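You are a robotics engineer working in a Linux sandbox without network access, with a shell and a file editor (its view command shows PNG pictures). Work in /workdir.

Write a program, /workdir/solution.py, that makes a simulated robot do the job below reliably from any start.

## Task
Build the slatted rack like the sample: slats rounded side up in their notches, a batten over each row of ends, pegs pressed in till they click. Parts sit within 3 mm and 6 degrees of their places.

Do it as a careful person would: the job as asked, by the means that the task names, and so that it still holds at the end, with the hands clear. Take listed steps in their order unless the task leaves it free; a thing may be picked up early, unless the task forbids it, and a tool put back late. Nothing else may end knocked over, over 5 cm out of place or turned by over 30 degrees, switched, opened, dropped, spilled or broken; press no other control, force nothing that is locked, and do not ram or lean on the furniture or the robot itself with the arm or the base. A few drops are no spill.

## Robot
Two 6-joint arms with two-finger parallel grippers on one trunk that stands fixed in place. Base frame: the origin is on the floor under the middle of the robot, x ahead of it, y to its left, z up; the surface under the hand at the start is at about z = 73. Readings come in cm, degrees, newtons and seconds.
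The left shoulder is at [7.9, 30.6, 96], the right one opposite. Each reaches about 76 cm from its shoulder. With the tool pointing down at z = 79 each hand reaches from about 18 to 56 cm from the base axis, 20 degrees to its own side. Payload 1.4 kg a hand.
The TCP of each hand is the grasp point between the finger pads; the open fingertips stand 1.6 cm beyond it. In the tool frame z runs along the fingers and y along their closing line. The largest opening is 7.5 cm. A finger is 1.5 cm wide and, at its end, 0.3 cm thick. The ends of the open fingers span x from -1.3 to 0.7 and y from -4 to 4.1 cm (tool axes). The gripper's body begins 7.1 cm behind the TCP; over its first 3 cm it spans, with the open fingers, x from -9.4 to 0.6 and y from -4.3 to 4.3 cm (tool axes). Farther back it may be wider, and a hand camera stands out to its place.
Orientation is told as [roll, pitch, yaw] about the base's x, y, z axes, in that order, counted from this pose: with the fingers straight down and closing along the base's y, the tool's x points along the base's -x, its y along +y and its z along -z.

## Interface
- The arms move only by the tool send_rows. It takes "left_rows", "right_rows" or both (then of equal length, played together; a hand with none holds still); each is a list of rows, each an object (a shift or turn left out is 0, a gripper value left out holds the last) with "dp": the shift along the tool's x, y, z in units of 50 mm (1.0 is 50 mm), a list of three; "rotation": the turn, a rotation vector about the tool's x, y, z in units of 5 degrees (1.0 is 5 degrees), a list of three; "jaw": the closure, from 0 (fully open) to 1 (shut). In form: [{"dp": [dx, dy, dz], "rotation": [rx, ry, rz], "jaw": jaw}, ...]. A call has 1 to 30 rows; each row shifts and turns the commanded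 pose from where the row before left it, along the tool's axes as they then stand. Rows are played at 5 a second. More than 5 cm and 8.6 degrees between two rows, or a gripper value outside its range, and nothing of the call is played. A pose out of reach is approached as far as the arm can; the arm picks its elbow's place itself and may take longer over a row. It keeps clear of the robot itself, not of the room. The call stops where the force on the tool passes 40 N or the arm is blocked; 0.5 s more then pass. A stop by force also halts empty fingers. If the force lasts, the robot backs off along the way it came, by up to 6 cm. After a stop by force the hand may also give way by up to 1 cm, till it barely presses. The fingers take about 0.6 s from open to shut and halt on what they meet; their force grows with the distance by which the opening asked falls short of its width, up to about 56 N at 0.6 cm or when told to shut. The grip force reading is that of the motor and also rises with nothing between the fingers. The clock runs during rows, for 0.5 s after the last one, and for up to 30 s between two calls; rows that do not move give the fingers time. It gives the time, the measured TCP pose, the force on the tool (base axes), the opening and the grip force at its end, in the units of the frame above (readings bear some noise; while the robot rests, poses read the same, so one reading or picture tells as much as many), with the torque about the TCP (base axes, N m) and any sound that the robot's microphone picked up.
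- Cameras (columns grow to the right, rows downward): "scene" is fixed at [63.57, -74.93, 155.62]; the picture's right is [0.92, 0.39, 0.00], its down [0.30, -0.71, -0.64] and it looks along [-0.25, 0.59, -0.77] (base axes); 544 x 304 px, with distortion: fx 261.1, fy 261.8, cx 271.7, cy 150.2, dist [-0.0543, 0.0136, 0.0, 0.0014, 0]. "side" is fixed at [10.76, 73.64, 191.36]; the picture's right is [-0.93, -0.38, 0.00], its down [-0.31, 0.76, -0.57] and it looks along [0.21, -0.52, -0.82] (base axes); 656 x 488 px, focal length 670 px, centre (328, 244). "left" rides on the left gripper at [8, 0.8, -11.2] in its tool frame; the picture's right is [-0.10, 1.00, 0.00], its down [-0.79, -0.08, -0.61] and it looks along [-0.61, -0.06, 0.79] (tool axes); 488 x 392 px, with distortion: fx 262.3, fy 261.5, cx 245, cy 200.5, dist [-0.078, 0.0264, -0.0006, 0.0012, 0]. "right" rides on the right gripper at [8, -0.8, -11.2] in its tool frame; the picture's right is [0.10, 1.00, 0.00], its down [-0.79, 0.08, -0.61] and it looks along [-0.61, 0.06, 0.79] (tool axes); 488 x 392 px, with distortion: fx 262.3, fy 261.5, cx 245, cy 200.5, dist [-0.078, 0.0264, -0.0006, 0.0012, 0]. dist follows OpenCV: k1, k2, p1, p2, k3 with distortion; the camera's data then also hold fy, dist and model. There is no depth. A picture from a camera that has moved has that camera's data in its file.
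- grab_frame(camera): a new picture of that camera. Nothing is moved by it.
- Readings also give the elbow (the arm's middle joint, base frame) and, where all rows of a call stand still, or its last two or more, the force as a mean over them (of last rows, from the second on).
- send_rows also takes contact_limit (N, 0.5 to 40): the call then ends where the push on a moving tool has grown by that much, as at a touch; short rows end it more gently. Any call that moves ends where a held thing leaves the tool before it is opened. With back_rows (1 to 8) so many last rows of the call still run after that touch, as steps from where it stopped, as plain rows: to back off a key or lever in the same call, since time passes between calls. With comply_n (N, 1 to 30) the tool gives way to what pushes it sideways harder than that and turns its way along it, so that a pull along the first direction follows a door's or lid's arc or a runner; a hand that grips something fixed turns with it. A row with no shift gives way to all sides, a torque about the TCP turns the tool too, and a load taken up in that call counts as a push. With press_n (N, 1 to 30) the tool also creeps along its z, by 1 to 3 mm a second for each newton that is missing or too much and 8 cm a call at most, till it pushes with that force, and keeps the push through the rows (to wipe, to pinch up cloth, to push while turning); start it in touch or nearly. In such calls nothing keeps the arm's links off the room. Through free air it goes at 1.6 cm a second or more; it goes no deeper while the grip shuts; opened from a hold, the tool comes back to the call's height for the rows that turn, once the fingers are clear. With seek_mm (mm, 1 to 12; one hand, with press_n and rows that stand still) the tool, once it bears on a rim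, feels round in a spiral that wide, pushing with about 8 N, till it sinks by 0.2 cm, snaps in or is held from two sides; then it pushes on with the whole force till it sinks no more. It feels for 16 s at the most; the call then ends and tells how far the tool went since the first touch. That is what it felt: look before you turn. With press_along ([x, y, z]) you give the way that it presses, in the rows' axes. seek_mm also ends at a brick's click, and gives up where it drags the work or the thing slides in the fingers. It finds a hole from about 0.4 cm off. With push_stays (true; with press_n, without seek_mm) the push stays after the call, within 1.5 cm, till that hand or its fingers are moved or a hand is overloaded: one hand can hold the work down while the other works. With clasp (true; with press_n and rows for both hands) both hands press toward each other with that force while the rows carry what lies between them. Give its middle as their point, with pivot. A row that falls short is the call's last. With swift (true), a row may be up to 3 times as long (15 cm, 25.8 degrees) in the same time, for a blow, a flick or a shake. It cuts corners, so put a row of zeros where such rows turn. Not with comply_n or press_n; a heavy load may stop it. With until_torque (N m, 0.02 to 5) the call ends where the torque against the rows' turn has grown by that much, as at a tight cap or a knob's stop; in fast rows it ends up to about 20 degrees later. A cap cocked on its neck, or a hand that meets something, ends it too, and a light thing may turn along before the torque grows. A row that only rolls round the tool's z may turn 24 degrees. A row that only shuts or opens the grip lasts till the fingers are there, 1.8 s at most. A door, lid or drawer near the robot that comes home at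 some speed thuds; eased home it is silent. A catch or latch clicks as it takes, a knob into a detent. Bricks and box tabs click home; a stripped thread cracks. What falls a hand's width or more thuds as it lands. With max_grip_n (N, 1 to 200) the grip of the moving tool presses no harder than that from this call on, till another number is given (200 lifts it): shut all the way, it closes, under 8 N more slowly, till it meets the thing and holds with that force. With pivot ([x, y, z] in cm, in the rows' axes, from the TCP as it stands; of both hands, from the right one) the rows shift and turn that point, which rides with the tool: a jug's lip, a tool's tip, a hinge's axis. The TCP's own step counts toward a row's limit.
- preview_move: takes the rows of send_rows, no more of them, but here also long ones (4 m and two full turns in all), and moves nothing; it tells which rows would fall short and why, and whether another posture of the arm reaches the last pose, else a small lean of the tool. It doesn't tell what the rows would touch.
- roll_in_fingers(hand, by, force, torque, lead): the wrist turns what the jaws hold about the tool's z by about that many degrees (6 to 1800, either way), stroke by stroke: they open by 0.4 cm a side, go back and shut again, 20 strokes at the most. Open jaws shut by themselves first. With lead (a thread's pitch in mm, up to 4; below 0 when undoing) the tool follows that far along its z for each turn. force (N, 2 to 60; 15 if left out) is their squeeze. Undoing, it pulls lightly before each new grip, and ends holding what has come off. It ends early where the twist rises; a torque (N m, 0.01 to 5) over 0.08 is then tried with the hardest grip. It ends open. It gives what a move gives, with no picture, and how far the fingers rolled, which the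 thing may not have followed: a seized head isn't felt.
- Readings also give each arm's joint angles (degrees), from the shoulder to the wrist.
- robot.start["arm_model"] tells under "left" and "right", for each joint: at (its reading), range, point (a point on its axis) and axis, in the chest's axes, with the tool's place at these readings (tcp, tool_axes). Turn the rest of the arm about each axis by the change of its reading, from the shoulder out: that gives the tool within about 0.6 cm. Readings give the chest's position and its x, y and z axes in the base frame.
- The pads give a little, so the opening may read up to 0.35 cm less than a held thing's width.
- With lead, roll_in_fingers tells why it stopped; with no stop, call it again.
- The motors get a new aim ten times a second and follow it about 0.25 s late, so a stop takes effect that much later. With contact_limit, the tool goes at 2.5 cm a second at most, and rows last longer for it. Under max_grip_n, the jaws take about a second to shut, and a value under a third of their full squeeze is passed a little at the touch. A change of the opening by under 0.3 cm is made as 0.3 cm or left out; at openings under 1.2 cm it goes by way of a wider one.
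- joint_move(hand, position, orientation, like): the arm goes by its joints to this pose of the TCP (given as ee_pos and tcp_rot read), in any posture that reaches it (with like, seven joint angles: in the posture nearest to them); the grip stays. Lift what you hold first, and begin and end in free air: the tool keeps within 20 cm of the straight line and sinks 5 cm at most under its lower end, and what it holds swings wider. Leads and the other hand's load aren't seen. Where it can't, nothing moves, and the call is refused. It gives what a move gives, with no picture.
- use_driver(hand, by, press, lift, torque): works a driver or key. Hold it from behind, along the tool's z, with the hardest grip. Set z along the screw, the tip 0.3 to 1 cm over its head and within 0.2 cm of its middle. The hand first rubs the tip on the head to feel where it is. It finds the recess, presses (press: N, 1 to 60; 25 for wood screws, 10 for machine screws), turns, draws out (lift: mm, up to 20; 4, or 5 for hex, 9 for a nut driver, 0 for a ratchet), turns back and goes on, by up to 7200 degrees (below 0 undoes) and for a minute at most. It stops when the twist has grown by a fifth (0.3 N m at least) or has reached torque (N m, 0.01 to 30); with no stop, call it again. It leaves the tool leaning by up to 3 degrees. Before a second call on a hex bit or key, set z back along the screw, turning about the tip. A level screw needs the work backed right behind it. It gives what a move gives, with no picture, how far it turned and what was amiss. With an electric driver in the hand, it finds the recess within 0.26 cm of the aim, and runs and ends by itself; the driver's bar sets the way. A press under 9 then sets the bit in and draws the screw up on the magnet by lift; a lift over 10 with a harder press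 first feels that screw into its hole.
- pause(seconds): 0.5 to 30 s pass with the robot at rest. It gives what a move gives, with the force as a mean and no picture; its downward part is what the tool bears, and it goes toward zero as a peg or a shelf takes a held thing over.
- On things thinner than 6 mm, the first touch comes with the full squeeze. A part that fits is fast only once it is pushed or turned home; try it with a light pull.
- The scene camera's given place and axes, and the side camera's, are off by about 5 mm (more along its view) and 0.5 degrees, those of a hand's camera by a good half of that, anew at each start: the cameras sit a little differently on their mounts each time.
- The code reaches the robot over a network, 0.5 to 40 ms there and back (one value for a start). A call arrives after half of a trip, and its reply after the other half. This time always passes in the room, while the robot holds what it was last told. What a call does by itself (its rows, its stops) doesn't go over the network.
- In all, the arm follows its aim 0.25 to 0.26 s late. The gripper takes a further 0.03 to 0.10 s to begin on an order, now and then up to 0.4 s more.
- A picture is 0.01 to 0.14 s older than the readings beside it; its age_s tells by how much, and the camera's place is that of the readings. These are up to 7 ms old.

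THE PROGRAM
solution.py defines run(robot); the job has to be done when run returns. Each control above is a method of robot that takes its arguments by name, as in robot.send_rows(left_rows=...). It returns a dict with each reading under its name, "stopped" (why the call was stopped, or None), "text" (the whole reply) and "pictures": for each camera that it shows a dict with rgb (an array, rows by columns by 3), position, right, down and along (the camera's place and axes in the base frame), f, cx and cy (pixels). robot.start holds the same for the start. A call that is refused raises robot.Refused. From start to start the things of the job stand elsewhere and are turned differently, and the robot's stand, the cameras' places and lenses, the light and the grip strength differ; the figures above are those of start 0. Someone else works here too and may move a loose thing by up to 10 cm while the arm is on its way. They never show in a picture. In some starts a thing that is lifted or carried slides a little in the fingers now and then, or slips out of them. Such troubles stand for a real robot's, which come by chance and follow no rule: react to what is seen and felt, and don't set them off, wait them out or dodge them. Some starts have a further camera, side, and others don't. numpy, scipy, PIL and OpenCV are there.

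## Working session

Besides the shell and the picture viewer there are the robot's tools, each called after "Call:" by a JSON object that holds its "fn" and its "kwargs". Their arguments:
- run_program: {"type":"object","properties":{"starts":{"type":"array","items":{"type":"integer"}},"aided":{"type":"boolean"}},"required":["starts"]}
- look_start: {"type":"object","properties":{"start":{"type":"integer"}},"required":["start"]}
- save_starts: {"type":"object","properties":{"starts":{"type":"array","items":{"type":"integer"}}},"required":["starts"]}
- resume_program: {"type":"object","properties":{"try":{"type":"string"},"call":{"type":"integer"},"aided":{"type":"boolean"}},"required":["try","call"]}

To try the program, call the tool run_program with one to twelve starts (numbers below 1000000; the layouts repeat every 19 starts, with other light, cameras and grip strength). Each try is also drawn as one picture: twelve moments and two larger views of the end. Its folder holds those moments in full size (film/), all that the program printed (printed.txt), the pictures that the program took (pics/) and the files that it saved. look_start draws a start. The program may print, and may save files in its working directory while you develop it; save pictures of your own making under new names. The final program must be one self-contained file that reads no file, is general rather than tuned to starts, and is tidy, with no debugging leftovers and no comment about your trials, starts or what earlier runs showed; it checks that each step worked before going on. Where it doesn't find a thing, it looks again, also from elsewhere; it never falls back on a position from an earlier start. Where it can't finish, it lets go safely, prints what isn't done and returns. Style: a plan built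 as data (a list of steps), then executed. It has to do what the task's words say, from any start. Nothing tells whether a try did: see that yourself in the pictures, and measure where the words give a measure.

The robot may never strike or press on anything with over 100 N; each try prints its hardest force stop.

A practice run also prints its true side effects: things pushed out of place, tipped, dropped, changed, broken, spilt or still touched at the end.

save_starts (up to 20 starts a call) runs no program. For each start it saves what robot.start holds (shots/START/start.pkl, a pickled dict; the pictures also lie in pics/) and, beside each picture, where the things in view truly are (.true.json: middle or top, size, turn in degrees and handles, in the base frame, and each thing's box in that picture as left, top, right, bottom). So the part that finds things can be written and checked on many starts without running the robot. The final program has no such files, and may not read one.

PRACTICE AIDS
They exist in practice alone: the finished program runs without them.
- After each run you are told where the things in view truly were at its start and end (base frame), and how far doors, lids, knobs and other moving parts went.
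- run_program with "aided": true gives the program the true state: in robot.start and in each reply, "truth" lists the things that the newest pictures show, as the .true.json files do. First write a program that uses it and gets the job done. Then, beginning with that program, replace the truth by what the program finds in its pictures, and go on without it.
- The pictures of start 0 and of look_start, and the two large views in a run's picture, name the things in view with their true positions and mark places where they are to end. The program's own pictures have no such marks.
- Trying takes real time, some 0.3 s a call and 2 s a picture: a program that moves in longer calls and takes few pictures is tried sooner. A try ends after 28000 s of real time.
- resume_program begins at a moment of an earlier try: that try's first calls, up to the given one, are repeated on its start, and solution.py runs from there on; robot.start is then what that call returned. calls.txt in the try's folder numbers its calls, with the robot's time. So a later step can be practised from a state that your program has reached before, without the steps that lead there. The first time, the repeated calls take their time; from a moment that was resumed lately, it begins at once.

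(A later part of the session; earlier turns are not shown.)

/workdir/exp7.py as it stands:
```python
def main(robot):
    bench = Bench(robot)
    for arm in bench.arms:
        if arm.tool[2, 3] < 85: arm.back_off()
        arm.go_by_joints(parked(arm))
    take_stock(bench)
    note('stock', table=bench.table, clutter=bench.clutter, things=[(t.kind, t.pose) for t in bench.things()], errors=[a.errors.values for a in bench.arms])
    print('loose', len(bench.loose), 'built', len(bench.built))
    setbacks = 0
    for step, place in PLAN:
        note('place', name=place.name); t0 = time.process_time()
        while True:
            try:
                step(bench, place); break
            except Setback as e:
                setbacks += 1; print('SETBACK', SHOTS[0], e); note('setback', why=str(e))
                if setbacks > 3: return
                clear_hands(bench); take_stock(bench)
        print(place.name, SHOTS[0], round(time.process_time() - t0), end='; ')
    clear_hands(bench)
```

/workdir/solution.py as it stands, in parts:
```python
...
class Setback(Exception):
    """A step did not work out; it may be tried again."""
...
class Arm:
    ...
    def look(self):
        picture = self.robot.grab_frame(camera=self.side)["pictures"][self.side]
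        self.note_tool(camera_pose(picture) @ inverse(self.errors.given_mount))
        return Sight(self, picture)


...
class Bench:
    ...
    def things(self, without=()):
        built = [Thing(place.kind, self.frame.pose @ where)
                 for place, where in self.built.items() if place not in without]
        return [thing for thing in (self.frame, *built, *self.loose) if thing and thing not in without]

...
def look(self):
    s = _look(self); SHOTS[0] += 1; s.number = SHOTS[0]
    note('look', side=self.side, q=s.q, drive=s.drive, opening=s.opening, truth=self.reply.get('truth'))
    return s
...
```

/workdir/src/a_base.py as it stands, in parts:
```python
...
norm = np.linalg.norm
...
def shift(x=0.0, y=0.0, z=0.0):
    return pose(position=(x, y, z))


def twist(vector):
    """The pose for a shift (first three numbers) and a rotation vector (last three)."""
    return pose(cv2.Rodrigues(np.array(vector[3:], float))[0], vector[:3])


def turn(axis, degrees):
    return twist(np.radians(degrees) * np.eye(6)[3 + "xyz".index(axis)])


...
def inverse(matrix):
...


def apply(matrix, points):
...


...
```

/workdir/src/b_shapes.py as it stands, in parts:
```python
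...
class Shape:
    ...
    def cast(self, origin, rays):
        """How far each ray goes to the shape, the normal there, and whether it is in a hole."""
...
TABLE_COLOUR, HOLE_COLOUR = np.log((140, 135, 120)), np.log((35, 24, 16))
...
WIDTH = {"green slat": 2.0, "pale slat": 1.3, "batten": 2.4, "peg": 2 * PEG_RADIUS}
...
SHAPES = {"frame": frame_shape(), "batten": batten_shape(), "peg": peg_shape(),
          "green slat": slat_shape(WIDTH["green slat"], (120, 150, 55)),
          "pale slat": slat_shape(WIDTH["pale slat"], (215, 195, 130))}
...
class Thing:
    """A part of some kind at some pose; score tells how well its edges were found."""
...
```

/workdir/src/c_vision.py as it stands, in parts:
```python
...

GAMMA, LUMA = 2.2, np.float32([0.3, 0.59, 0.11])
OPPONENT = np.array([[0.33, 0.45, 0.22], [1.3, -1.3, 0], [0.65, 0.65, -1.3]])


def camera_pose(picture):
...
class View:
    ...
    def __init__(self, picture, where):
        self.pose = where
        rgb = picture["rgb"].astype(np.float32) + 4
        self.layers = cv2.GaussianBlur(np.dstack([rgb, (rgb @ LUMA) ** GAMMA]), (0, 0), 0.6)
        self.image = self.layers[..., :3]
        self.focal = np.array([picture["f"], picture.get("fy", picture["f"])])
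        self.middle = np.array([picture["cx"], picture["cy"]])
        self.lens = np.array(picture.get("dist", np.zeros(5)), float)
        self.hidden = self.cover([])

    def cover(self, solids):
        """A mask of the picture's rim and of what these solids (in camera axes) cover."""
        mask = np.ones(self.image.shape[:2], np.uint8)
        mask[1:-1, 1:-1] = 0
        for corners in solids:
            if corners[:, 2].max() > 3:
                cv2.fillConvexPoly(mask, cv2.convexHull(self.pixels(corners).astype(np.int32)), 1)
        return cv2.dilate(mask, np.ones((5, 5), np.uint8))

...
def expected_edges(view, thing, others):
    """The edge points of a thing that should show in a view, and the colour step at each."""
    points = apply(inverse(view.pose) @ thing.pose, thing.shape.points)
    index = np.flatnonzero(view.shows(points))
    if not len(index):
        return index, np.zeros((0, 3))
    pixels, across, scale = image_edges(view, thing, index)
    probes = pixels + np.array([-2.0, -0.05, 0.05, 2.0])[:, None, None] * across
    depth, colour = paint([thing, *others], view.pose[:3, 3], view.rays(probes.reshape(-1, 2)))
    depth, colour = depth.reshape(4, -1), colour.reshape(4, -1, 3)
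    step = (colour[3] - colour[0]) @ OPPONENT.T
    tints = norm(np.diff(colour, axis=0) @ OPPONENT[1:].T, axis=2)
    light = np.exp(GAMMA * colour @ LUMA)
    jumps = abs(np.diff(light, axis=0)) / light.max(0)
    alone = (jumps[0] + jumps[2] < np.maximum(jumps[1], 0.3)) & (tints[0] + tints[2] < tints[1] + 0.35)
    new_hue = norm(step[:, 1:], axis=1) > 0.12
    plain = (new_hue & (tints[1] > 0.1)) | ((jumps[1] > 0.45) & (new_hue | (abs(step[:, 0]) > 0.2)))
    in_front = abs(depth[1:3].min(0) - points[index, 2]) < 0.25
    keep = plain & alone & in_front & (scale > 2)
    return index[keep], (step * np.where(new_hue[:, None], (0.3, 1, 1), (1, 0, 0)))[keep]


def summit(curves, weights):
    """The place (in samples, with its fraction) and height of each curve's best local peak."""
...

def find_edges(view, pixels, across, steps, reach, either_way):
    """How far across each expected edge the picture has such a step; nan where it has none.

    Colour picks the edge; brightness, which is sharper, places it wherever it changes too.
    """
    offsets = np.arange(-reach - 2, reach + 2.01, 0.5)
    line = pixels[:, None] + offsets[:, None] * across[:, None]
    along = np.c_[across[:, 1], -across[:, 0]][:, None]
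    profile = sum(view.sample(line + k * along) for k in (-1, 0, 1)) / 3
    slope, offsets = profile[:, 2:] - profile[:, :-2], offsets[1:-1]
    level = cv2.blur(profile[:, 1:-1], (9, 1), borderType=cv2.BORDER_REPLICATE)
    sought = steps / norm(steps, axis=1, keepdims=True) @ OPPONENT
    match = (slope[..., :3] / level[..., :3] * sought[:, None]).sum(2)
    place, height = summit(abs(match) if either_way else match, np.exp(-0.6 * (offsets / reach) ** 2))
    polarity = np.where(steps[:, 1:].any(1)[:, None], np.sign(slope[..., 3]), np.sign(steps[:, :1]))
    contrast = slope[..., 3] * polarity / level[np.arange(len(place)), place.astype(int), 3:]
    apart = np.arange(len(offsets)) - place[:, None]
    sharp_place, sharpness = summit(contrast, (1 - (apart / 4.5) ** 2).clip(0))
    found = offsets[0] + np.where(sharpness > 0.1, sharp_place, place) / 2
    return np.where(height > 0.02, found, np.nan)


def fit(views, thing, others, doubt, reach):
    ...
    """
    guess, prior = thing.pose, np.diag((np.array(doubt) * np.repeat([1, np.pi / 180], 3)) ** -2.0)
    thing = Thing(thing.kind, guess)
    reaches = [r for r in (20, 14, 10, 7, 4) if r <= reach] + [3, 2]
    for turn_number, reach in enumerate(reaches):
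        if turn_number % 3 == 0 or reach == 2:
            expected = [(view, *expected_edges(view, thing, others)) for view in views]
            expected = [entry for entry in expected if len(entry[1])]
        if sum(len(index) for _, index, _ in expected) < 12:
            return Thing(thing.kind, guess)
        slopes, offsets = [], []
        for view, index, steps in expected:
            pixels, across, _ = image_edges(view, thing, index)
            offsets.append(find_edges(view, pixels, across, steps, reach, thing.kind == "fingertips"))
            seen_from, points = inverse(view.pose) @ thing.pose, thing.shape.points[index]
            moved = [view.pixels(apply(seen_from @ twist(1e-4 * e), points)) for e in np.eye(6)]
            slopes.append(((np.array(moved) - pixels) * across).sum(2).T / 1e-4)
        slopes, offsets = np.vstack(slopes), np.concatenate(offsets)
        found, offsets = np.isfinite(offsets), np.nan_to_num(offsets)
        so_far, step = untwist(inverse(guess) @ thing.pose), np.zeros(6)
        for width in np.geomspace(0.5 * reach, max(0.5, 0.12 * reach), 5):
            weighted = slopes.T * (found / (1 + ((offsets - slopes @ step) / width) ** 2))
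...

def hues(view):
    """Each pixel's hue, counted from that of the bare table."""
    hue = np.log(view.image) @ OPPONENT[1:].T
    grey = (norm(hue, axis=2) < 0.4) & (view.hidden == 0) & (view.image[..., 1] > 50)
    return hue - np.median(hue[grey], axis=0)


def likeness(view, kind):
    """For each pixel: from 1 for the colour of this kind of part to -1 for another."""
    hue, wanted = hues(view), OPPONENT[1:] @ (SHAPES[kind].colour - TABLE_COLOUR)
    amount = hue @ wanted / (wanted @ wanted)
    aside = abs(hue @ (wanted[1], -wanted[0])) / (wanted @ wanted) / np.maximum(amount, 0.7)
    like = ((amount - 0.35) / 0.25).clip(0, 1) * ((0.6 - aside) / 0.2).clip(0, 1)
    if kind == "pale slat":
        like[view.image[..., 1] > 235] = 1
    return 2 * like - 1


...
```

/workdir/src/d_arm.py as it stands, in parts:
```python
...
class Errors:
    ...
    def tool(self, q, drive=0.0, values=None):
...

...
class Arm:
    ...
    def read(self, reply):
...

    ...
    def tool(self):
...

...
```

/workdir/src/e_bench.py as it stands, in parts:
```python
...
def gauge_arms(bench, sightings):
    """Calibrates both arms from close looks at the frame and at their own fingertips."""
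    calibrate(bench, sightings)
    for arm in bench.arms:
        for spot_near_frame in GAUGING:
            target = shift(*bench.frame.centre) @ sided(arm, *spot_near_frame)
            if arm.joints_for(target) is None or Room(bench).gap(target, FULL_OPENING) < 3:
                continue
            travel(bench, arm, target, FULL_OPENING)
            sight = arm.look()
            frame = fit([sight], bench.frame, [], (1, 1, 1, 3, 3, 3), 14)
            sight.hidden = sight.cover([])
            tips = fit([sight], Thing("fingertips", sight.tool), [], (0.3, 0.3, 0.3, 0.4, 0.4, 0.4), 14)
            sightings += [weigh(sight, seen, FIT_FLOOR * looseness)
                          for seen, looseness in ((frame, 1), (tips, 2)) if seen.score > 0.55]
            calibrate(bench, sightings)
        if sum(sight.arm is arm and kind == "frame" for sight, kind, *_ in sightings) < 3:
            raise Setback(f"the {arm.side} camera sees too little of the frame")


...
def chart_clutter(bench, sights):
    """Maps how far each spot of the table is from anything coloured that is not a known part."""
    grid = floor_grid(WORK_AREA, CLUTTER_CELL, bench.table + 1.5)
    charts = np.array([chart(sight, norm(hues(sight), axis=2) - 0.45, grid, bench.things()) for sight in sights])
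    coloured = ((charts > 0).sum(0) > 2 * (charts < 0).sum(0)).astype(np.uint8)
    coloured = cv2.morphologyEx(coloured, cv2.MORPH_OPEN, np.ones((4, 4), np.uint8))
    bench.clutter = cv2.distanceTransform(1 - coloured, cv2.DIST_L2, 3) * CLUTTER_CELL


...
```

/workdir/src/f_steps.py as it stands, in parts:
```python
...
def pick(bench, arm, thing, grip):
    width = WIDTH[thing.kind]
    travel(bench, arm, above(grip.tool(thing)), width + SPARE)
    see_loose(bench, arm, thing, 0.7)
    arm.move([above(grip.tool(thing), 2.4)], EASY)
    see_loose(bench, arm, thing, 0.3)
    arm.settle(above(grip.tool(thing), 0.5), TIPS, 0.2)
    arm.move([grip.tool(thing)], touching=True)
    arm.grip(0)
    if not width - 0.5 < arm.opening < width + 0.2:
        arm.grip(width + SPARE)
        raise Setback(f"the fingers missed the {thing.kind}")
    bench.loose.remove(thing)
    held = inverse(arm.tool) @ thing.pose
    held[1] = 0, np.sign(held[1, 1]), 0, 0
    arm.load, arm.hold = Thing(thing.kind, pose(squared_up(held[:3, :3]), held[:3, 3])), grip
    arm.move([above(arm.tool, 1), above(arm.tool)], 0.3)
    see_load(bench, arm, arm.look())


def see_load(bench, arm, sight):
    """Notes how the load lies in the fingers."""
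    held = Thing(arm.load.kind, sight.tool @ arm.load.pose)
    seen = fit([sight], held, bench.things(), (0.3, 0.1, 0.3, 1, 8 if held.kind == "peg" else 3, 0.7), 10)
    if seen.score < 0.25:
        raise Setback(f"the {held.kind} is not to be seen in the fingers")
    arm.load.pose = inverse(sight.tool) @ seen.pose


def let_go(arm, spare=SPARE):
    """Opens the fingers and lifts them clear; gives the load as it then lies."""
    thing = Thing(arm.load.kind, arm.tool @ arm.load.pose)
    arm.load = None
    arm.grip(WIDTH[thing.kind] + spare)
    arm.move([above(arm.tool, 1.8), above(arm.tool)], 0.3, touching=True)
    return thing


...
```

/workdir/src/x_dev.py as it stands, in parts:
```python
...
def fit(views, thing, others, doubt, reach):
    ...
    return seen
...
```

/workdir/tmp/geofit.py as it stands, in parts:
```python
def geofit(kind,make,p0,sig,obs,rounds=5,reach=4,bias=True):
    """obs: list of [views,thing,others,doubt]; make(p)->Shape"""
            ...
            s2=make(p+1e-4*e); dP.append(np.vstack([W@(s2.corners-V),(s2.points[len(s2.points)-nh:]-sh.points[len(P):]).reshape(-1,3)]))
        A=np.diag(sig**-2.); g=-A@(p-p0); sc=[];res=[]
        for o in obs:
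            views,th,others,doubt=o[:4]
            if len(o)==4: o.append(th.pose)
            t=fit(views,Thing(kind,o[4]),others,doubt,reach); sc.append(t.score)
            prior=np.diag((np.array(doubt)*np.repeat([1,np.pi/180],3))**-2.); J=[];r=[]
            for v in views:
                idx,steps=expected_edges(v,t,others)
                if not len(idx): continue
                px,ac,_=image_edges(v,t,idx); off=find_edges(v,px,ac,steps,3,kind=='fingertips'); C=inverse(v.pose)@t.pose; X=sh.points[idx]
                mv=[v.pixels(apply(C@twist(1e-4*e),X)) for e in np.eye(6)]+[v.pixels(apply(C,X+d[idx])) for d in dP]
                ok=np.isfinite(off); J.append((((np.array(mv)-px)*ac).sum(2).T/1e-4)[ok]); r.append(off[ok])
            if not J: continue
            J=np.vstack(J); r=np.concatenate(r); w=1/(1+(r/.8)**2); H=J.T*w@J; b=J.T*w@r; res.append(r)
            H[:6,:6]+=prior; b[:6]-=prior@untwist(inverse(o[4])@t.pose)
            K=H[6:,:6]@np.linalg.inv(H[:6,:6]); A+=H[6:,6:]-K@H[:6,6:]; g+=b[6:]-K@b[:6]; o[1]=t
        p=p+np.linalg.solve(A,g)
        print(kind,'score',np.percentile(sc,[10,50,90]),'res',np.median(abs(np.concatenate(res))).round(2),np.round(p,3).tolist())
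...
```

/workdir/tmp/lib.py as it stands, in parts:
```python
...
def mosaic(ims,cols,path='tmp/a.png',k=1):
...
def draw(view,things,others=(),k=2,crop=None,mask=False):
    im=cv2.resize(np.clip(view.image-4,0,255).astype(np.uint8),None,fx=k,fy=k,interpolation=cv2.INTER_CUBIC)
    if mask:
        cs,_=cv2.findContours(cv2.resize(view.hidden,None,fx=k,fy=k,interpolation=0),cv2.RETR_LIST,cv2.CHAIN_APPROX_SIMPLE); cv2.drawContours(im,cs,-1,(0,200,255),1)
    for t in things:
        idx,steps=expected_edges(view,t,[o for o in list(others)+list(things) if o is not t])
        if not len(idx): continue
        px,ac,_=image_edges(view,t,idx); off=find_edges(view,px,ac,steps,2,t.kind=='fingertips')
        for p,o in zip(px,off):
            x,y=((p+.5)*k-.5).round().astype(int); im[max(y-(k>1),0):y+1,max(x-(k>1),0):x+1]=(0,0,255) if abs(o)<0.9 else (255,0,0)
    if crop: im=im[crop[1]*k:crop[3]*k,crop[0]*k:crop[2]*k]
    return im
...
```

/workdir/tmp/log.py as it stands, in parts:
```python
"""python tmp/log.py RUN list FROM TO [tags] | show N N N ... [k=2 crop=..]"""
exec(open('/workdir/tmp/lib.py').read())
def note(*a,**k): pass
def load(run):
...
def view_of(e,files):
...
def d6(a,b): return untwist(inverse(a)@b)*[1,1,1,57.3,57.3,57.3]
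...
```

```bash
cd /workdir && python tmp/log.py 011 list 17 48 steer peck seated fetch setback; python tmp/log.py 011 list 28 36 fit; python tmp/log.py 011 list 112 116 fit;  python tmp/log.py 011 show 30 33 34 115 k=2 cols=2 "crop=(60,0,420,300)"
```

```text
20 steer miss=[[-0.12, -0.46, 1.46], [-0.11, -0.42, 1.43]]
21 steer miss=[[-0.11, -0.02, -0.12], [-0.11, 0.0, -0.15]]
22 peck miss=[[-0.11, -0.05, 0.55], [-0.12, -0.08, 0.92]]
23 steer miss=[[-0.03, 0.04, -0.06], [-0.01, 0.07, -0.44]]
24 steer miss=[[0.04, -0.11, 0.02], [0.04, -0.18, -0.05]]
25 steer miss=[[0.06, -0.01, 0.1], [0.06, -0.02, 0.08]]
26 peck miss=[[-0.11, 0.01, 0.42], [-0.11, -0.02, 0.73]]
27 seated miss=[[0.01, 0.05, 0.16], [0.01, 0.05, 0.11]]
27 fetch side=right cost=0.0 along=-4 lean=22
31 steer miss=[[0.24, 0.04, 1.74], [0.24, -0.1, 1.81]]
32 steer miss=[[0.04, 0.07, 0.07], [0.03, -0.04, 0.35]]
33 steer miss=[[-0.2, -0.0, -0.03], [-0.2, -0.0, -0.08]]
34 peck miss=[[-0.05, -0.03, 0.33], [-0.06, -0.15, 1.02]]
35 steer miss=[[-0.17, 0.04, -0.02], [-0.14, 0.06, -0.64]]
36 steer miss=[[0.08, -0.07, 0.07], [0.09, -0.09, -0.22]]
37 peck miss=[[-0.08, 0.0, 0.31], [-0.08, -0.05, 0.88]]
38 steer miss=[[-0.13, 0.06, -0.01], [-0.12, 0.03, -0.33]]
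39 steer miss=[[0.09, -0.09, 0.06], [0.03, -0.26, 0.82]]
40 steer miss=[[-0.07, 0.03, 0.08], [-0.04, 0.06, -0.68]]
41 peck miss=[[-0.08, 0.04, 0.32], [-0.09, -0.04, 0.96]]
42 steer miss=[[-0.26, 0.02, 0.03], [-0.24, 0.04, -0.36]]
43 steer miss=[[-0.01, -0.09, -0.06], [-0.01, -0.13, -0.17]]
44 steer miss=[[-0.05, 0.02, 0.07], [-0.06, 0.01, 0.21]]
45 peck miss=[[-0.12, 0.02, 0.36], [-0.13, -0.08, 1.04]]
46 steer miss=[[-0.14, 0.08, -0.05], [-0.11, 0.13, -0.73]]
47 steer miss=[[0.07, -0.02, -0.16], [0.07, -0.07, -0.19]]
48 peck miss=[[-0.1, 0.0, 0.53], [-0.11, -0.04, 1.04]]
48 setback why=the slat does not go into its notches
28 fit pale slat 0.92 d[-0.14 -0.17 -0.13 -0.02  0.33 -0.14] at [ 56.7  -30.87  72.83]
29 fit pale slat 0.92 d[ 0.02 -0.04 -0.02 -0.01  0.   -0.07] at [ 56.71 -30.91  72.81]
30 fit pale slat 0.89 d[-0.01  0.04  0.03 -0.13  0.12  0.14] at [ 56.41 -30.91  76.9 ]
31 fit frame 0.79 d[-0.1   0.07 -0.06 -0.1   0.03  0.08] at [50.48 -6.48 72.93]
31 fit pale slat 0.65 d[-0.   -0.   -0.02  0.01  0.1  -0.06] at [ 51.46 -16.56  78.65]
32 fit frame 0.87 d[ 0.1  -0.07  0.07  0.01 -0.08 -0.04] at [50.59 -6.54 73.  ]
32 fit pale slat 0.59 d[ 0.02 -0.02  0.12  0.03 -0.83 -0.21] at [ 51.34 -16.59  77.15]
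33 fit frame 0.90 d[-0.04 -0.03 -0.02  0.08  0.09 -0.  ] at [50.55 -6.58 72.98]
33 fit pale slat 0.74 d[ 0.   -0.   -0.01  0.04  0.01 -0.03] at [ 51.07 -16.65  76.85]
34 fit frame 0.72 d[ 0.02  0.03 -0.01  0.    0.01 -0.02] at [50.56 -6.55 72.97]
34 fit pale slat 0.53 d[ 0.11 -0.04  0.2   0.06 -1.69 -0.4 ] at [ 50.82 -16.72  75.37]
35 fit frame 0.93 d[ 0.04 -0.    0.04 -0.01 -0.09  0.02] at [50.61 -6.55 73.02]
35 fit pale slat 0.50 d[-0.12  0.04 -0.2  -0.1   1.77  0.31] at [ 51.16 -16.58  76.61]
36 fit frame 0.87 d[-0.05  0.09  0.01 -0.06 -0.01  0.1 ] at [50.55 -6.46 73.02]
36 fit pale slat 0.50 d[-0.01  0.02 -0.12 -0.03  0.75  0.12] at [ 51.37 -16.6   76.89]
112 fit frame 0.74 d[-0.04  0.07  0.01  0.07 -0.01  0.06] at [50.53 -6.44 72.95]
112 fit pale slat 0.41 d[ 0.02 -0.02  0.1   0.03 -0.75 -0.13] at [ 51.29 -16.58  77.04]
113 fit frame 0.77 d[ 0.06 -0.13  0.04  0.04  0.01 -0.14] at [50.6  -6.58 72.99]
113 fit pale slat 0.63 d[-0.01  0.01 -0.1   0.02  0.68  0.06] at [ 51.1  -16.62  76.67]
114 fit frame 0.86 d[-0.    0.   -0.   -0.03  0.02  0.04] at [50.6  -6.57 72.99]
114 fit pale slat 0.83 d[ 0.1  -0.02  0.14  0.04 -1.15 -0.14] at [ 50.87 -16.72  75.4 ]
115 fit frame 0.85 d[ 0.04 -0.03  0.01 -0.01 -0.09 -0.04] at [50.64 -6.6  73.  ]
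115 fit pale slat 0.13 d[-0.09  0.01 -0.1  -0.17  0.96  0.13] at [ 51.14 -16.65  76.79]
```

View /workdir/tmp/a.png

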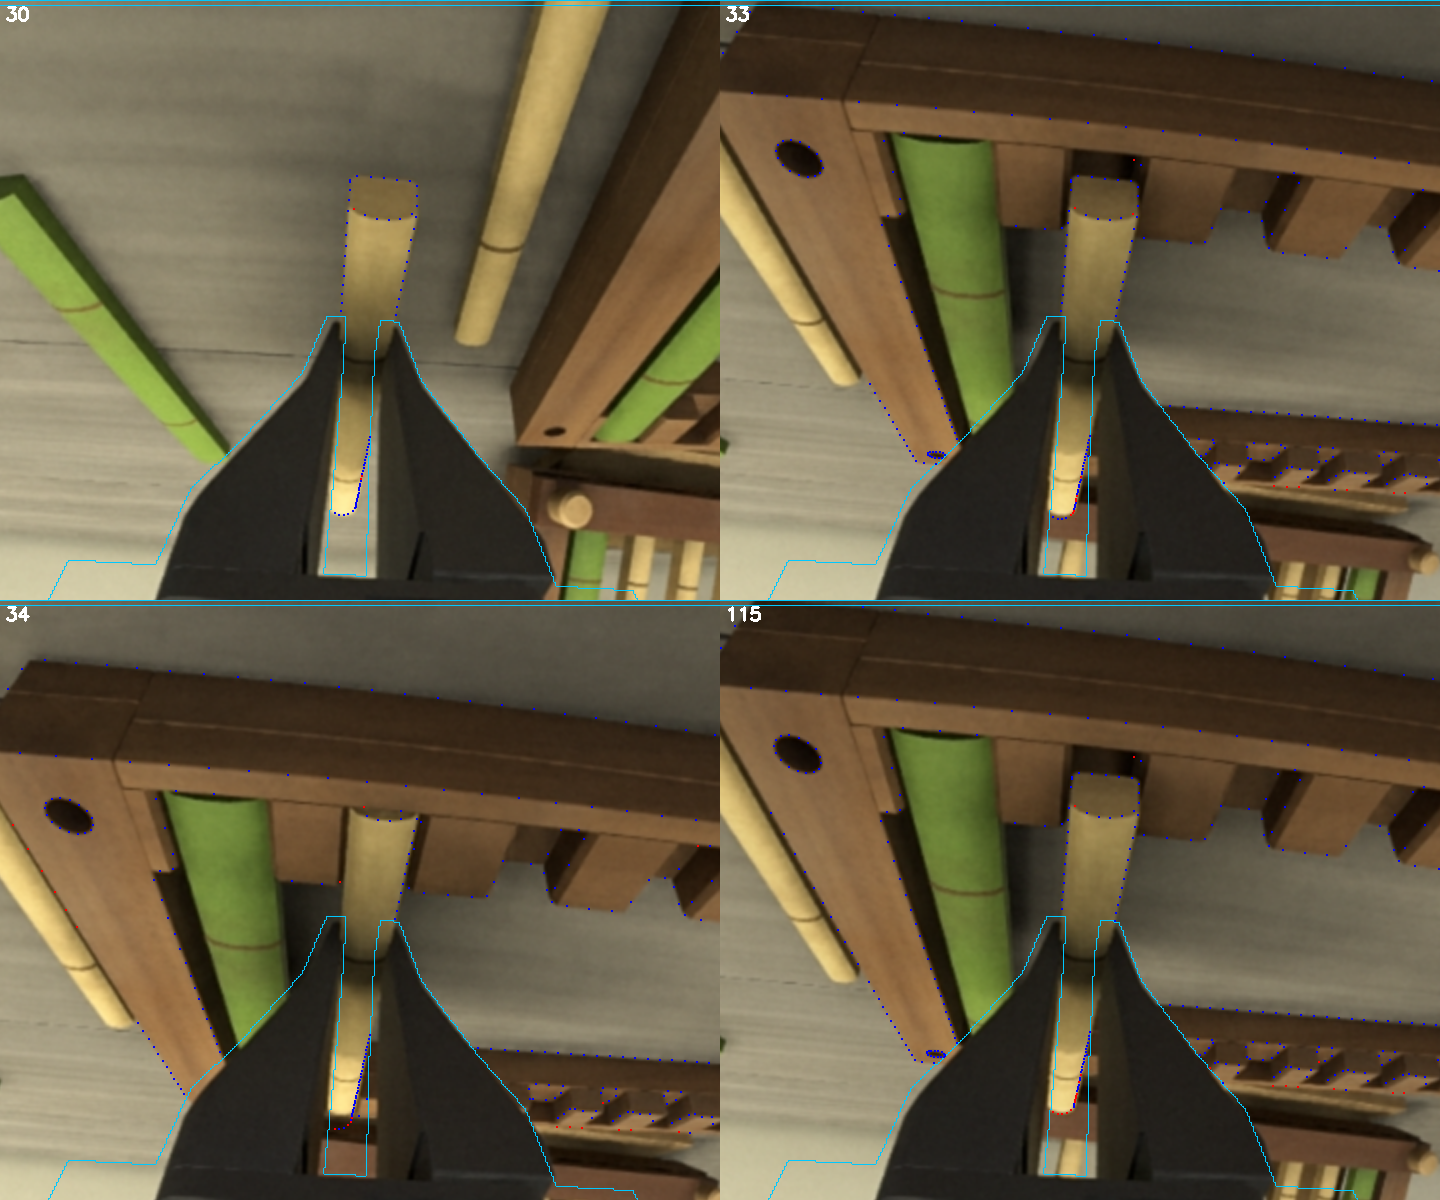

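```bash
cd /workdir && cat > tmp/g2.py <<'EOF'
exec(open('/workdir/tmp/log.py').read().split("if __name__")[0])
L,files=load(sys.argv[1]); lo,hi=int(sys.argv[2]),int(sys.argv[3]); ref=None
for e in L:
    if e['tag']=='fit' and lo<=e['number']<=hi and 'slat' in e['kind']:
        e['opening']=WIDTH[e['kind']]; v=view_of(e,files); tool=e['view']@inverse(e['mount']); others=[Thing(*o) for o in e['others']]
        if ref is None: ref=cur=inverse(tool)@e['pose']; print('in hand',d6(ref,ref),ref[:3,3])
        t=fit([v],Thing(e['kind'],tool@cur),others,(.1,.03,.1,.3,.4,.1),4); cur=inverse(tool)@t.pose
        alt=[fit([v],Thing(e['kind'],tool@ref@shift(-4)@turn('y',a)@shift(4+dx)),others,(.1,.03,.1,.3,.4,.1),4).score for a,dx in((-3,0),(-1.5,0),(1.5,0),(3,0),(0,.3),(0,-.3))]
        print(e['number'],'%.2f'%t.score,d6(ref,cur),np.array(alt))
EOF
python tmp/g2.py 011 30 48; python tmp/g2.py 009 19 31
```

```text
in hand [0. 0. 0. 0. 0. 0.] [-3.6   0.04  3.3 ]
30 0.90 [ 0.    0.    0.   -0.01 -0.01  0.  ] [0.18 0.19 0.2  0.2  0.9  0.02]
31 0.75 [-0.    0.   -0.01 -0.01  0.06 -0.04] [0.15 0.27 0.19 0.2  0.75 0.01]
32 0.27 [ 0.   -0.    0.    0.01 -0.05 -0.08] [0.1  0.64 0.19 0.28 0.51 0.28]
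33 0.27 [ 0.01 -0.01  0.02  0.03 -0.17 -0.15] [0.16 0.61 0.19 0.2  0.38 0.45]
34 1.00 [ 0.03 -0.02 -0.01  0.03  0.04 -0.23] [0.36 0.64 0.19 0.19 0.62 0.74]
35 0.49 [ 0.02 -0.02 -0.02  0.03  0.04 -0.25] [0.17 0.49 0.19 0.2  0.64 0.58]
36 0.31 [ 0.02 -0.02  0.01  0.03 -0.11 -0.27] [0.11 0.5  0.19 0.19 0.67 0.21]
37 0.98 [ 0.03 -0.02 -0.02  0.04  0.02 -0.31] [0.58 0.74 0.51 0.19 1.   0.85]
38 0.74 [ 0.03 -0.02 -0.03  0.03  0.1  -0.31] [0.15 0.49 0.19 0.2  0.59 0.29]
39 0.77 [ 0.02 -0.02 -0.04  0.03  0.15 -0.31] [0.44 0.4  0.19 0.2  0.72 0.37]
40 0.44 [ 0.02 -0.02 -0.02  0.03  0.08 -0.31] [0.17 0.38 0.27 0.2  0.67 0.38]
41 0.98 [ 0.03 -0.03 -0.02  0.03  0.04 -0.37] [0.41 0.45 0.64 0.27 1.   0.85]
42 0.82 [ 0.03 -0.03 -0.04  0.02  0.12 -0.37] [0.16 0.38 0.19 0.2  0.64 0.53]
43 0.72 [ 0.03 -0.03 -0.04  0.02  0.16 -0.37] [0.17 0.38 0.27 0.2  0.7  0.37]
44 0.73 [ 0.02 -0.03 -0.04  0.02  0.17 -0.36] [0.4  0.32 0.19 0.2  0.52 0.29]
45 0.98 [ 0.02 -0.03 -0.04  0.02  0.22 -0.37] [0.34 0.26 0.19 0.19 1.   0.04]
46 0.62 [ 0.02 -0.03 -0.04  0.01  0.14 -0.37] [0.16 0.31 0.19 0.2  0.54 0.2 ]
47 0.83 [ 0.02 -0.03 -0.04  0.01  0.16 -0.36] [0.17 0.34 0.19 0.2  0.58 0.11]
48 0.62 [ 0.03 -0.03 -0.02  0.02  0.19 -0.38] [0.39 0.52 0.27 0.27 0.62 0.4 ]
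in hand [0. 0. 0. 0. 0. 0.] [-3.59  0.02  3.28]
19 0.84 [ 0.    0.   -0.01 -0.02  0.01  0.01] [0.2  0.45 0.24 0.23 0.1  0.09]
20 0.66 [-0.01 -0.    0.02 -0.   -0.05  0.02] [0.32 0.2  0.32 0.29 0.62 0.6 ]
21 0.54 [-0.01  0.    0.01 -0.01 -0.02  0.05] [0.29 0.69 0.22 0.44 0.7  0.4 ]
22 0.66 [-0.01 -0.    0.02 -0.02 -0.01  0.07] [0.3  0.18 0.21 0.31 0.7  0.64]
23 0.67 [-0.03  0.    0.06 -0.04 -0.49  0.14] [0.18 0.65 0.35 0.32 0.16 0.64]
24 0.43 [-0.02  0.    0.08 -0.06 -0.68  0.16] [0.54 0.7  0.33 0.43 0.23 0.36]
25 0.57 [-0.01  0.    0.08 -0.06 -0.77  0.16] [0.42 0.58 0.44 0.31 0.45 0.74]
26 0.63 [-0.01  0.    0.08 -0.07 -0.78  0.17] [0.31 0.65 0.33 0.19 0.1  0.71]
27 0.35 [-0.    0.01  0.06 -0.09 -0.79  0.17] [0.56 0.68 0.32 0.3  0.23 0.74]
28 0.69 [-0.04  0.    0.13 -0.09 -1.39  0.18] [0.5  0.54 0.32 0.14 0.16 0.2 ]
29 0.69 [-0.02  0.01  0.15 -0.09 -1.71  0.2 ] [0.6  0.21 0.32 0.14 0.16 0.44]
30 0.68 [-0.01  0.    0.15 -0.09 -1.79  0.18] [0.63 0.64 0.23 0.18 0.21 0.43]
31 0.21 [-0.05  0.    0.2  -0.09 -2.39  0.18] [0.61 0.33 0.26 0.14 0.15 0.44]
```

```bash
cd /workdir && cat > tmp/g3.py <<'EOF'
exec(open('/workdir/tmp/log.py').read().split("if __name__")[0])
L,files=load('011'); ref=None; ims=[]
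for e in L:
    if e['tag']=='fit' and e['number'] in(30,31,32,33,34,36) and 'slat' in e['kind']:
        e['opening']=WIDTH[e['kind']]; v=view_of(e,files); tool=e['view']@inverse(e['mount']); others=[Thing(*o) for o in e['others']]
        if ref is None: ref=inverse(tool)@e['pose']
        ims.append(draw(v,[Thing(e['kind'],tool@ref)],others,8,(210,215,270,280),True))
mosaic(ims,3)
EOF
python tmp/g3.py
```

```text
(no output)
```

View /workdir/tmp/a.png

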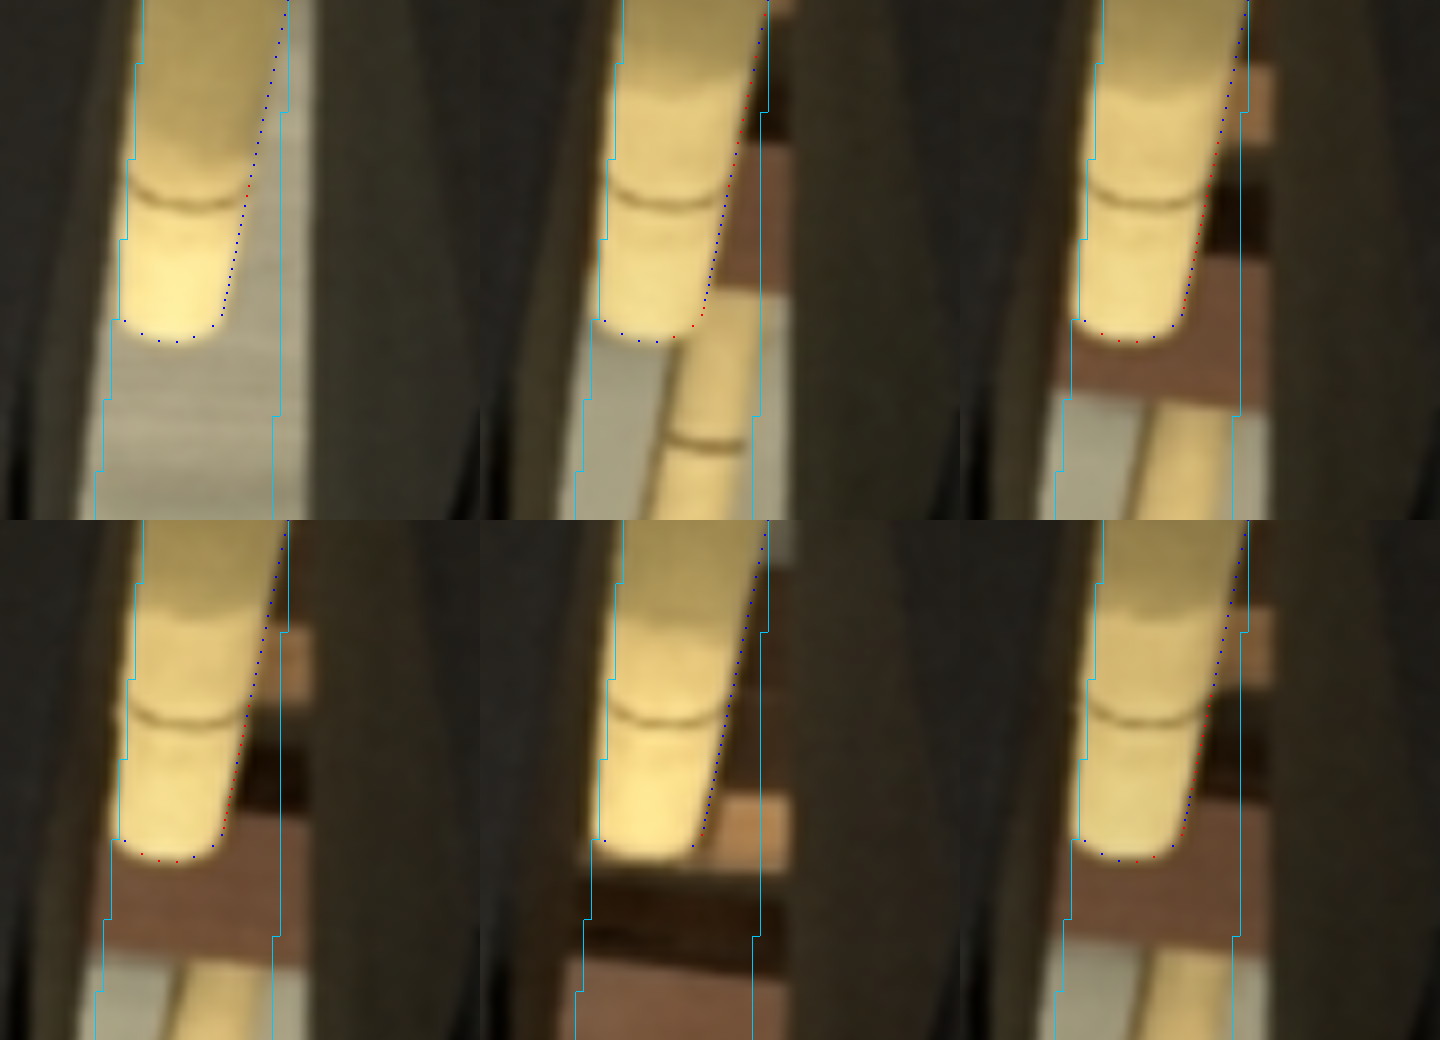

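```bash
cd /workdir && cat > tmp/bench_fit.py <<'EOF'
exec(open('/workdir/tmp/log.py').read().split("if __name__")[0])
for a in sys.argv[1:]:
    if '=' in a: exec(a)
rng=np.random.default_rng(0); R={}
for run in [a for a in sys.argv[1:] if '=' not in a]:
    L,files=load(run); ref=None; cases=[]
    for e in L:
        if e['tag']=='fetch' or e['tag']=='relay': ref=None
        if e['tag']!='fit' or e['kind']=='fingertips': continue
        tool=e['view']@inverse(e['mount']); held=abs(e['opening']-WIDTH.get(e['kind'],9)+.1)<.25; truth=e['pose']
        if held:
            if ref is None: ref=inverse(tool)@e['pose']
            truth=tool@ref
        elif e['score']<.55: continue
        far=norm(e['view'][:3,3]-e['pose'][:3,3])>30 and e['view'][2,3]>100
        cases.append((e['kind'].split()[-1]+(' held' if held else ' far' if far else ' near'),e,truth))
    for name in set(c[0] for c in cases):
        cs=[c for c in cases if c[0]==name]; cs=cs[::max(1,len(cs)//24)]
        for _,e,truth in cs:
            v=view_of(e,files); others=[Thing(*o) for o in e['others']]; d=np.array(e['doubt'])*np.repeat([1,np.pi/180],3)
            d=np.minimum(d,[.4,.4,.3,.02,.02,.02]); pts=SHAPES[e['kind']].corners
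            for k in range(2):
                t=fit([v],Thing(e['kind'],truth@twist(d*rng.normal(size=6)*.4*k)),others,e['doubt'],e['reach'])
                R.setdefault(name,[]).append((norm(apply(t.pose,pts)-apply(truth,pts),axis=1).max(),t.score))
for name,r in sorted(R.items()):
    r=np.array(r); print(f'{name:12} n={len(r)} err',np.percentile(r[:,0],[50,80,95]),'score',np.percentile(r[:,1],[5,20,50]))
EOF
python tmp/bench_fit.py 011; cp src/c_vision.py tmp/c_vision_old.py; python - <<'EOF'
s=open('/workdir/src/c_vision.py').read()
s=s.replace('''        self.hidden = self.cover([])

    def cover''','''        self.hidden = self.cover([])
        hue, light = np.log(self.image[::4, ::4]) @ OPPONENT[1:].T, self.image[::4, ::4, 1]
        grey = (norm(hue - TABLE_HUE, axis=2) < 0.35) & (70 < light) & (light < 240)
        self.cast = np.median(hue[grey], axis=0) - TABLE_HUE if grey.any() else 0

    def hues(self, colours):
        """The hues of colours in this picture, without its colour cast."""
        return np.log(colours) @ OPPONENT[1:].T - self.cast

    def cover''')
s=s.replace('''[0.65, 0.65, -1.3]])
''','''[0.65, 0.65, -1.3]])
TABLE_HUE = OPPONENT[1:] @ TABLE_COLOUR
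''')
old=s[s.index('def hues(view):'):s.index('def likeness(')]
s=s.replace(old,'')
s=s.replace("hue, wanted = hues(view), OPPONENT[1:] @ (SHAPES[kind].colour - TABLE_COLOUR)","hue, wanted = view.hues(view.image) - TABLE_HUE, OPPONENT[1:] @ SHAPES[kind].colour - TABLE_HUE")
s=s.replace('''and the colour step at each."""''','''with the colour step at each
    and the side (-1, 1, or 0 for both) on which the thing's own hue lies."""''')
s=s.replace("        return index, np.zeros((0, 3))","        return index, None, None")
s=s.replace('''    return index[keep], (step * np.where(new_hue[:, None], (0.3, 1, 1), (1, 0, 0)))[keep]''','''    own = norm((colour - thing.shape.colour) @ OPPONENT[1:].T, axis=2) < 0.01
    step *= np.where(new_hue[:, None], (0.3, 1, 1), (1, 0, 0))
    return index[keep], step[keep], (new_hue * (1.0 * own[3] - own[0]))[keep]''')
s=s.replace("def find_edges(view, pixels, across, steps, reach, either_way):","def find_edges(view, thing, pixels, across, steps, sides, reach):")
s=s.replace('''    place, height = summit(abs(match) if either_way else match, np.exp(-0.6 * (offsets / reach) ** 2))''','''    if thing.kind == "fingertips":
        match = abs(match)
    else:
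        strange = norm(view.hues(profile[..., :3]) - OPPONENT[1:] @ thing.shape.colour, axis=2)
        own = np.exp(-(strange / SIG) ** 2)
        inner = np.where(sides[:, None] > 0, np.roll(own, -3, 1), np.roll(own, 3, 1))[:, 1:-1]
        entering = (own[:, 2:] - own[:, :-2]) * sides[:, None]
        match = (match.clip(0) + LAM * entering.clip(0)) * (BASE + (1 - BASE) * inner)
    place, height = summit(match, np.exp(-0.6 * (offsets / reach) ** 2))''')
s=s.replace("np.where(height > 0.02, found, np.nan)","np.where(height > LOW, found, np.nan)")
s=s.replace("if sum(len(index) for _, index, _ in expected) < 12:","if sum(len(entry[1]) for entry in expected) < 12:").replace("for view, index, steps in expected:","for view, index, steps, sides in expected:")
s=s.replace('''find_edges(view, pixels, across, steps, reach, thing.kind == "fingertips")''','''find_edges(view, thing, pixels, across, steps, sides, reach)''')
s=s.replace("GAMMA, LUMA =","SIG, LAM, BASE, LOW = 0.3, 0.6, 0.3, 0.012\nGAMMA, LUMA =")
open('/workdir/src/c_vision.py','w').write(s)
s=open('/workdir/src/e_bench.py').read()
s=s.replace("norm(hues(sight), axis=2)","norm(sight.hues(sight.image) - TABLE_HUE, axis=2)")
open('/workdir/src/e_bench.py','w').write(s)
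for f in('/workdir/tmp/lib.py','/workdir/tmp/geofit.py'):
    s=open(f).read().replace("idx,steps=expected","idx,steps,sides=expected").replace("find_edges(view,px,ac,steps,2,t.kind=='fingertips')","find_edges(view,t,px,ac,steps,sides,2)").replace("find_edges(v,px,ac,steps,3,kind=='fingertips')","find_edges(v,t,px,ac,steps,sides,3)")
    open(f,'w').write(s)
EOF
echo new; python tmp/bench_fit.py 011
```

```text
batten far   n=32 err [0.09 0.15 0.2 ] score [0.76 0.81 0.93]
frame far    n=28 err [0.01 0.04 0.05] score [0.64 0.67 0.69]
frame near   n=66 err [0.   0.   0.01] score [0.7  0.76 0.85]
peg far      n=38 err [0.13 0.2  0.3 ] score [0.45 0.57 0.7 ]
slat far     n=68 err [0.09 0.21 0.39] score [0.65 0.88 0.94]
slat held    n=64 err [0.1  0.27 0.7 ] score [0.41 0.5  0.66]
slat near    n=22 err [0.02 0.03 0.05] score [0.55 0.87 0.92]
new
batten far   n=32 err [0.13 0.47 0.58] score [0.75 0.83 0.94]
frame far    n=28 err [0.06 0.12 0.38] score [0.49 0.6  0.64]
frame near   n=66 err [0.01 0.01 0.03] score [0.69 0.76 0.82]
peg far      n=38 err [0.17 0.24 0.43] score [0.43 0.52 0.64]
slat far     n=68 err [0.14 0.4  0.59] score [0.51 0.69 0.91]
slat held    n=64 err [0.08 0.11 0.13] score [0.62 0.81 0.89]
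slat near    n=22 err [0.04 0.1  0.15] score [0.72 0.83 0.92]
```

```bash
cd /workdir && python - <<'EOF'
s=open('/workdir/src/c_vision.py').read()
old=s[s.index('    if thing.kind == "fingertips":\n        match'):s.index('    polarity =')]
new='''    weights = np.exp(-0.6 * (offsets / reach) ** 2)
    if thing.kind == "fingertips":
        match = abs(match)
    else:
        strange = norm(view.hues(profile[..., :3]) - OPPONENT[1:] @ thing.shape.colour, axis=2)
        match = np.maximum(match, LAM * (strange[:, :-2] - strange[:, 2:]) * sides[:, None])
        inner = np.where(sides[:, None] > 0, np.roll(strange, -4, 1), np.roll(strange, 4, 1))[:, 1:-1]
        weights = weights * (BASE + np.exp(-(inner / SIG) ** 2))
    place, height = summit(match, weights)
'''
s=s.replace(old,new).replace("SIG, LAM, BASE, LOW = 0.3, 0.6, 0.3, 0.012","SIG, LAM, BASE, LOW = 0.3, 1.0, 0.3, 0.02")
open('/workdir/src/c_vision.py','w').write(s)
EOF
(python tmp/bench_fit.py 011 > tmp/o1.txt &  python tmp/bench_fit.py 011 LAM=0.6 > tmp/o2.txt; wait); cat tmp/o1.txt; echo; cat tmp/o2.txt
```

```text
batten far   n=32 err [0.07 0.16 0.23] score [0.78 0.82 0.93]
frame far    n=28 err [0.01 0.05 0.07] score [0.62 0.67 0.69]
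frame near   n=66 err [0.   0.   0.01] score [0.73 0.78 0.85]
peg far      n=38 err [0.12 0.19 0.28] score [0.46 0.57 0.67]
slat far     n=68 err [0.1  0.22 0.4 ] score [0.6  0.85 0.95]
slat held    n=64 err [0.08 0.11 0.2 ] score [0.72 0.8  0.88]
slat near    n=22 err [0.02 0.03 0.05] score [0.68 0.87 0.91]

batten far   n=32 err [0.08 0.16 0.18] score [0.76 0.82 0.93]
frame far    n=28 err [0.01 0.04 0.05] score [0.63 0.67 0.69]
frame near   n=66 err [0.   0.   0.01] score [0.72 0.78 0.85]
peg far      n=38 err [0.17 0.21 0.31] score [0.46 0.6  0.71]
slat far     n=68 err [0.08 0.21 0.37] score [0.62 0.84 0.94]
slat held    n=64 err [0.08 0.11 0.13] score [0.71 0.8  0.88]
slat near    n=22 err [0.01 0.03 0.06] score [0.62 0.87 0.92]
```

```bash
cd /workdir && python - <<'EOF'
s=open('/workdir/src/c_vision.py').read()
s=s.replace("SIG, LAM, BASE, LOW = 0.3, 1.0, 0.3, 0.02\n","").replace("LAM *","0.6 *").replace("(BASE + np.exp(-(inner / SIG) ** 2))","(0.3 + np.exp(-(inner / 0.3) ** 2))").replace("height > LOW","height > 0.02")
open('/workdir/src/c_vision.py','w').write(s)
s=open('src/f_steps.py').read()
old=s[s.index('def see_load('):s.index('def let_go(')]
s=s.replace(old,'''def see_load(bench, arm, sight, settled=True):
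    """Notes how the load lies in the fingers, seeking farther if it seems to have slid."""
    held, others = Thing(arm.load.kind, sight.tool @ arm.load.pose), bench.things()
    tilt = 8 if held.kind == "peg" else 3
    seen = fit([sight], held, others, (0.1, 0.03, 0.1, 0.3, tilt / 6, 0.1), 4) if settled else held
    if seen.score < 0.6:
        seen = max(seen, fit([sight], held, others, (0.3, 0.1, 0.3, 1, tilt, 0.7), 10), key=lambda t: t.score)
    if seen.score < 0.3:
        raise Setback(f"the {held.kind} is not to be seen in the fingers")
    arm.load.pose = inverse(sight.tool) @ seen.pose


''').replace("    see_load(bench, arm, arm.look())\n","    see_load(bench, arm, arm.look(), settled=False)\n")
open('src/f_steps.py','w').write(s)
EOF
cat src/[a-x]_*.py exp7.py > solution.py && python -c "import solution"
```

```text
(no output)
```

Call:
{"fn": "run_program", "kwargs": {"starts": [0], "aided": true}}

```text
start 0: the program ran to its end; ended at 597 s after 367 calls; force stops 0; side effects: none; picture: runs/012_start0/film.png
truly, at the start (base frame, cm): notched rack frame middle [50.8, -6.6, 74.5], turned -88.0 degrees; wide green slat middle [51.6, 21.9, 73.6], turned -88.0 degrees; narrow pale slat middle [45.5, 35.6, 73.6], turned -96.0 degrees; narrow pale slat middle [33.8, 22.1, 73.6], turned -41.0 degrees; narrow pale slat middle [54.7, 30.7, 73.6], turned -87.0 degrees; wide green slat middle [60.2, -40.8, 73.6], turned 99.0 degrees; narrow pale slat middle [52.8, 15.2, 73.6], turned -84.0 degrees; narrow pale slat middle [47.3, -27.0, 73.6], turned -89.0 degrees; narrow pale slat middle [57.1, -31.0, 73.6], turned -92.0 degrees; wide green slat middle [46.0, -50.6, 73.6], turned 100.0 degrees; dark batten middle [31.0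, -5.0, 73.5], turned -90.0 degrees; dark batten middle [35.4, -5.4, 73.5], turned -89.0 degrees; wooden peg middle [44.2, -43.2, 73.9], turned -57.0 degrees; wooden peg middle [26.2, -9.4, 73.9], turned 102.0 degrees; wooden peg middle [25.9, -20.8, 73.7], turned 167.0 degrees; wooden peg middle [41.1, -35.1, 73.7], turned 52.0 degrees
truly, at the end (base frame, cm): notched rack frame middle [50.7, -6.7, 74.5], turned -88.0 degrees; narrow pale slat middle [50.4, 3.4, 75.4], turned -88.0 degrees; narrow pale slat middle [50.6, -3.3, 75.4], turned -88.0 degrees; narrow pale slat middle [50.6, 0.1, 75.4], turned -88.0 degrees; wide green slat middle [50.8, -6.7, 75.4], turned 92.0 degrees; narrow pale slat middle [50.9, -10.1, 75.4], turned -88.0 degrees; narrow pale slat middle [51.0, -13.3, 75.4], turned -88.0 degrees; narrow pale slat middle [51.0, -16.7, 75.4], turned -88.0 degrees; wide green slat middle [51.1, -20.0, 75.4], turned 92.0 degrees; dark batten middle [31.0, -5.0, 73.5], turned -90.0 degrees; dark batten middle [57.9, -6.6, 76.6], turned -91.0 degrees; wooden peg middle [44.2, -43.2, 73.9], turned -57.0 degrees; wooden peg middle [26.2, -9.4, 73.9], turned 102.0 degrees; wooden peg middle [25.9, -20.8, 73.7], turned 167.0 degrees; wooden peg middle [41.1, -35.1, 73.7], turned 52.0 degrees; finished sample middle [75.8, -6.0, 84.5], turned -101.0 degrees
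loose 15 built 0
slat 1 from the right 23 2; slat 2 from the right 30 2; slat 3 from the right 37 2; slat 4 from the right 48 3; SETBACK 50 right arm stopped: stopped in row 8 (right hand): the held thing left the tool; the commanded pose is now the measured one
slat 5 from the right 65 8; slat 6 from the right 73 2; slat 7 from the right 80 2; slat 8 from the right 88 2; SETBACK 95 the slat 9 from the right is not to be seen
slat 9 from the right 103 8; SETBACK 111 the frame is not where it was
SETBACK 121 the frame is not where it was
```

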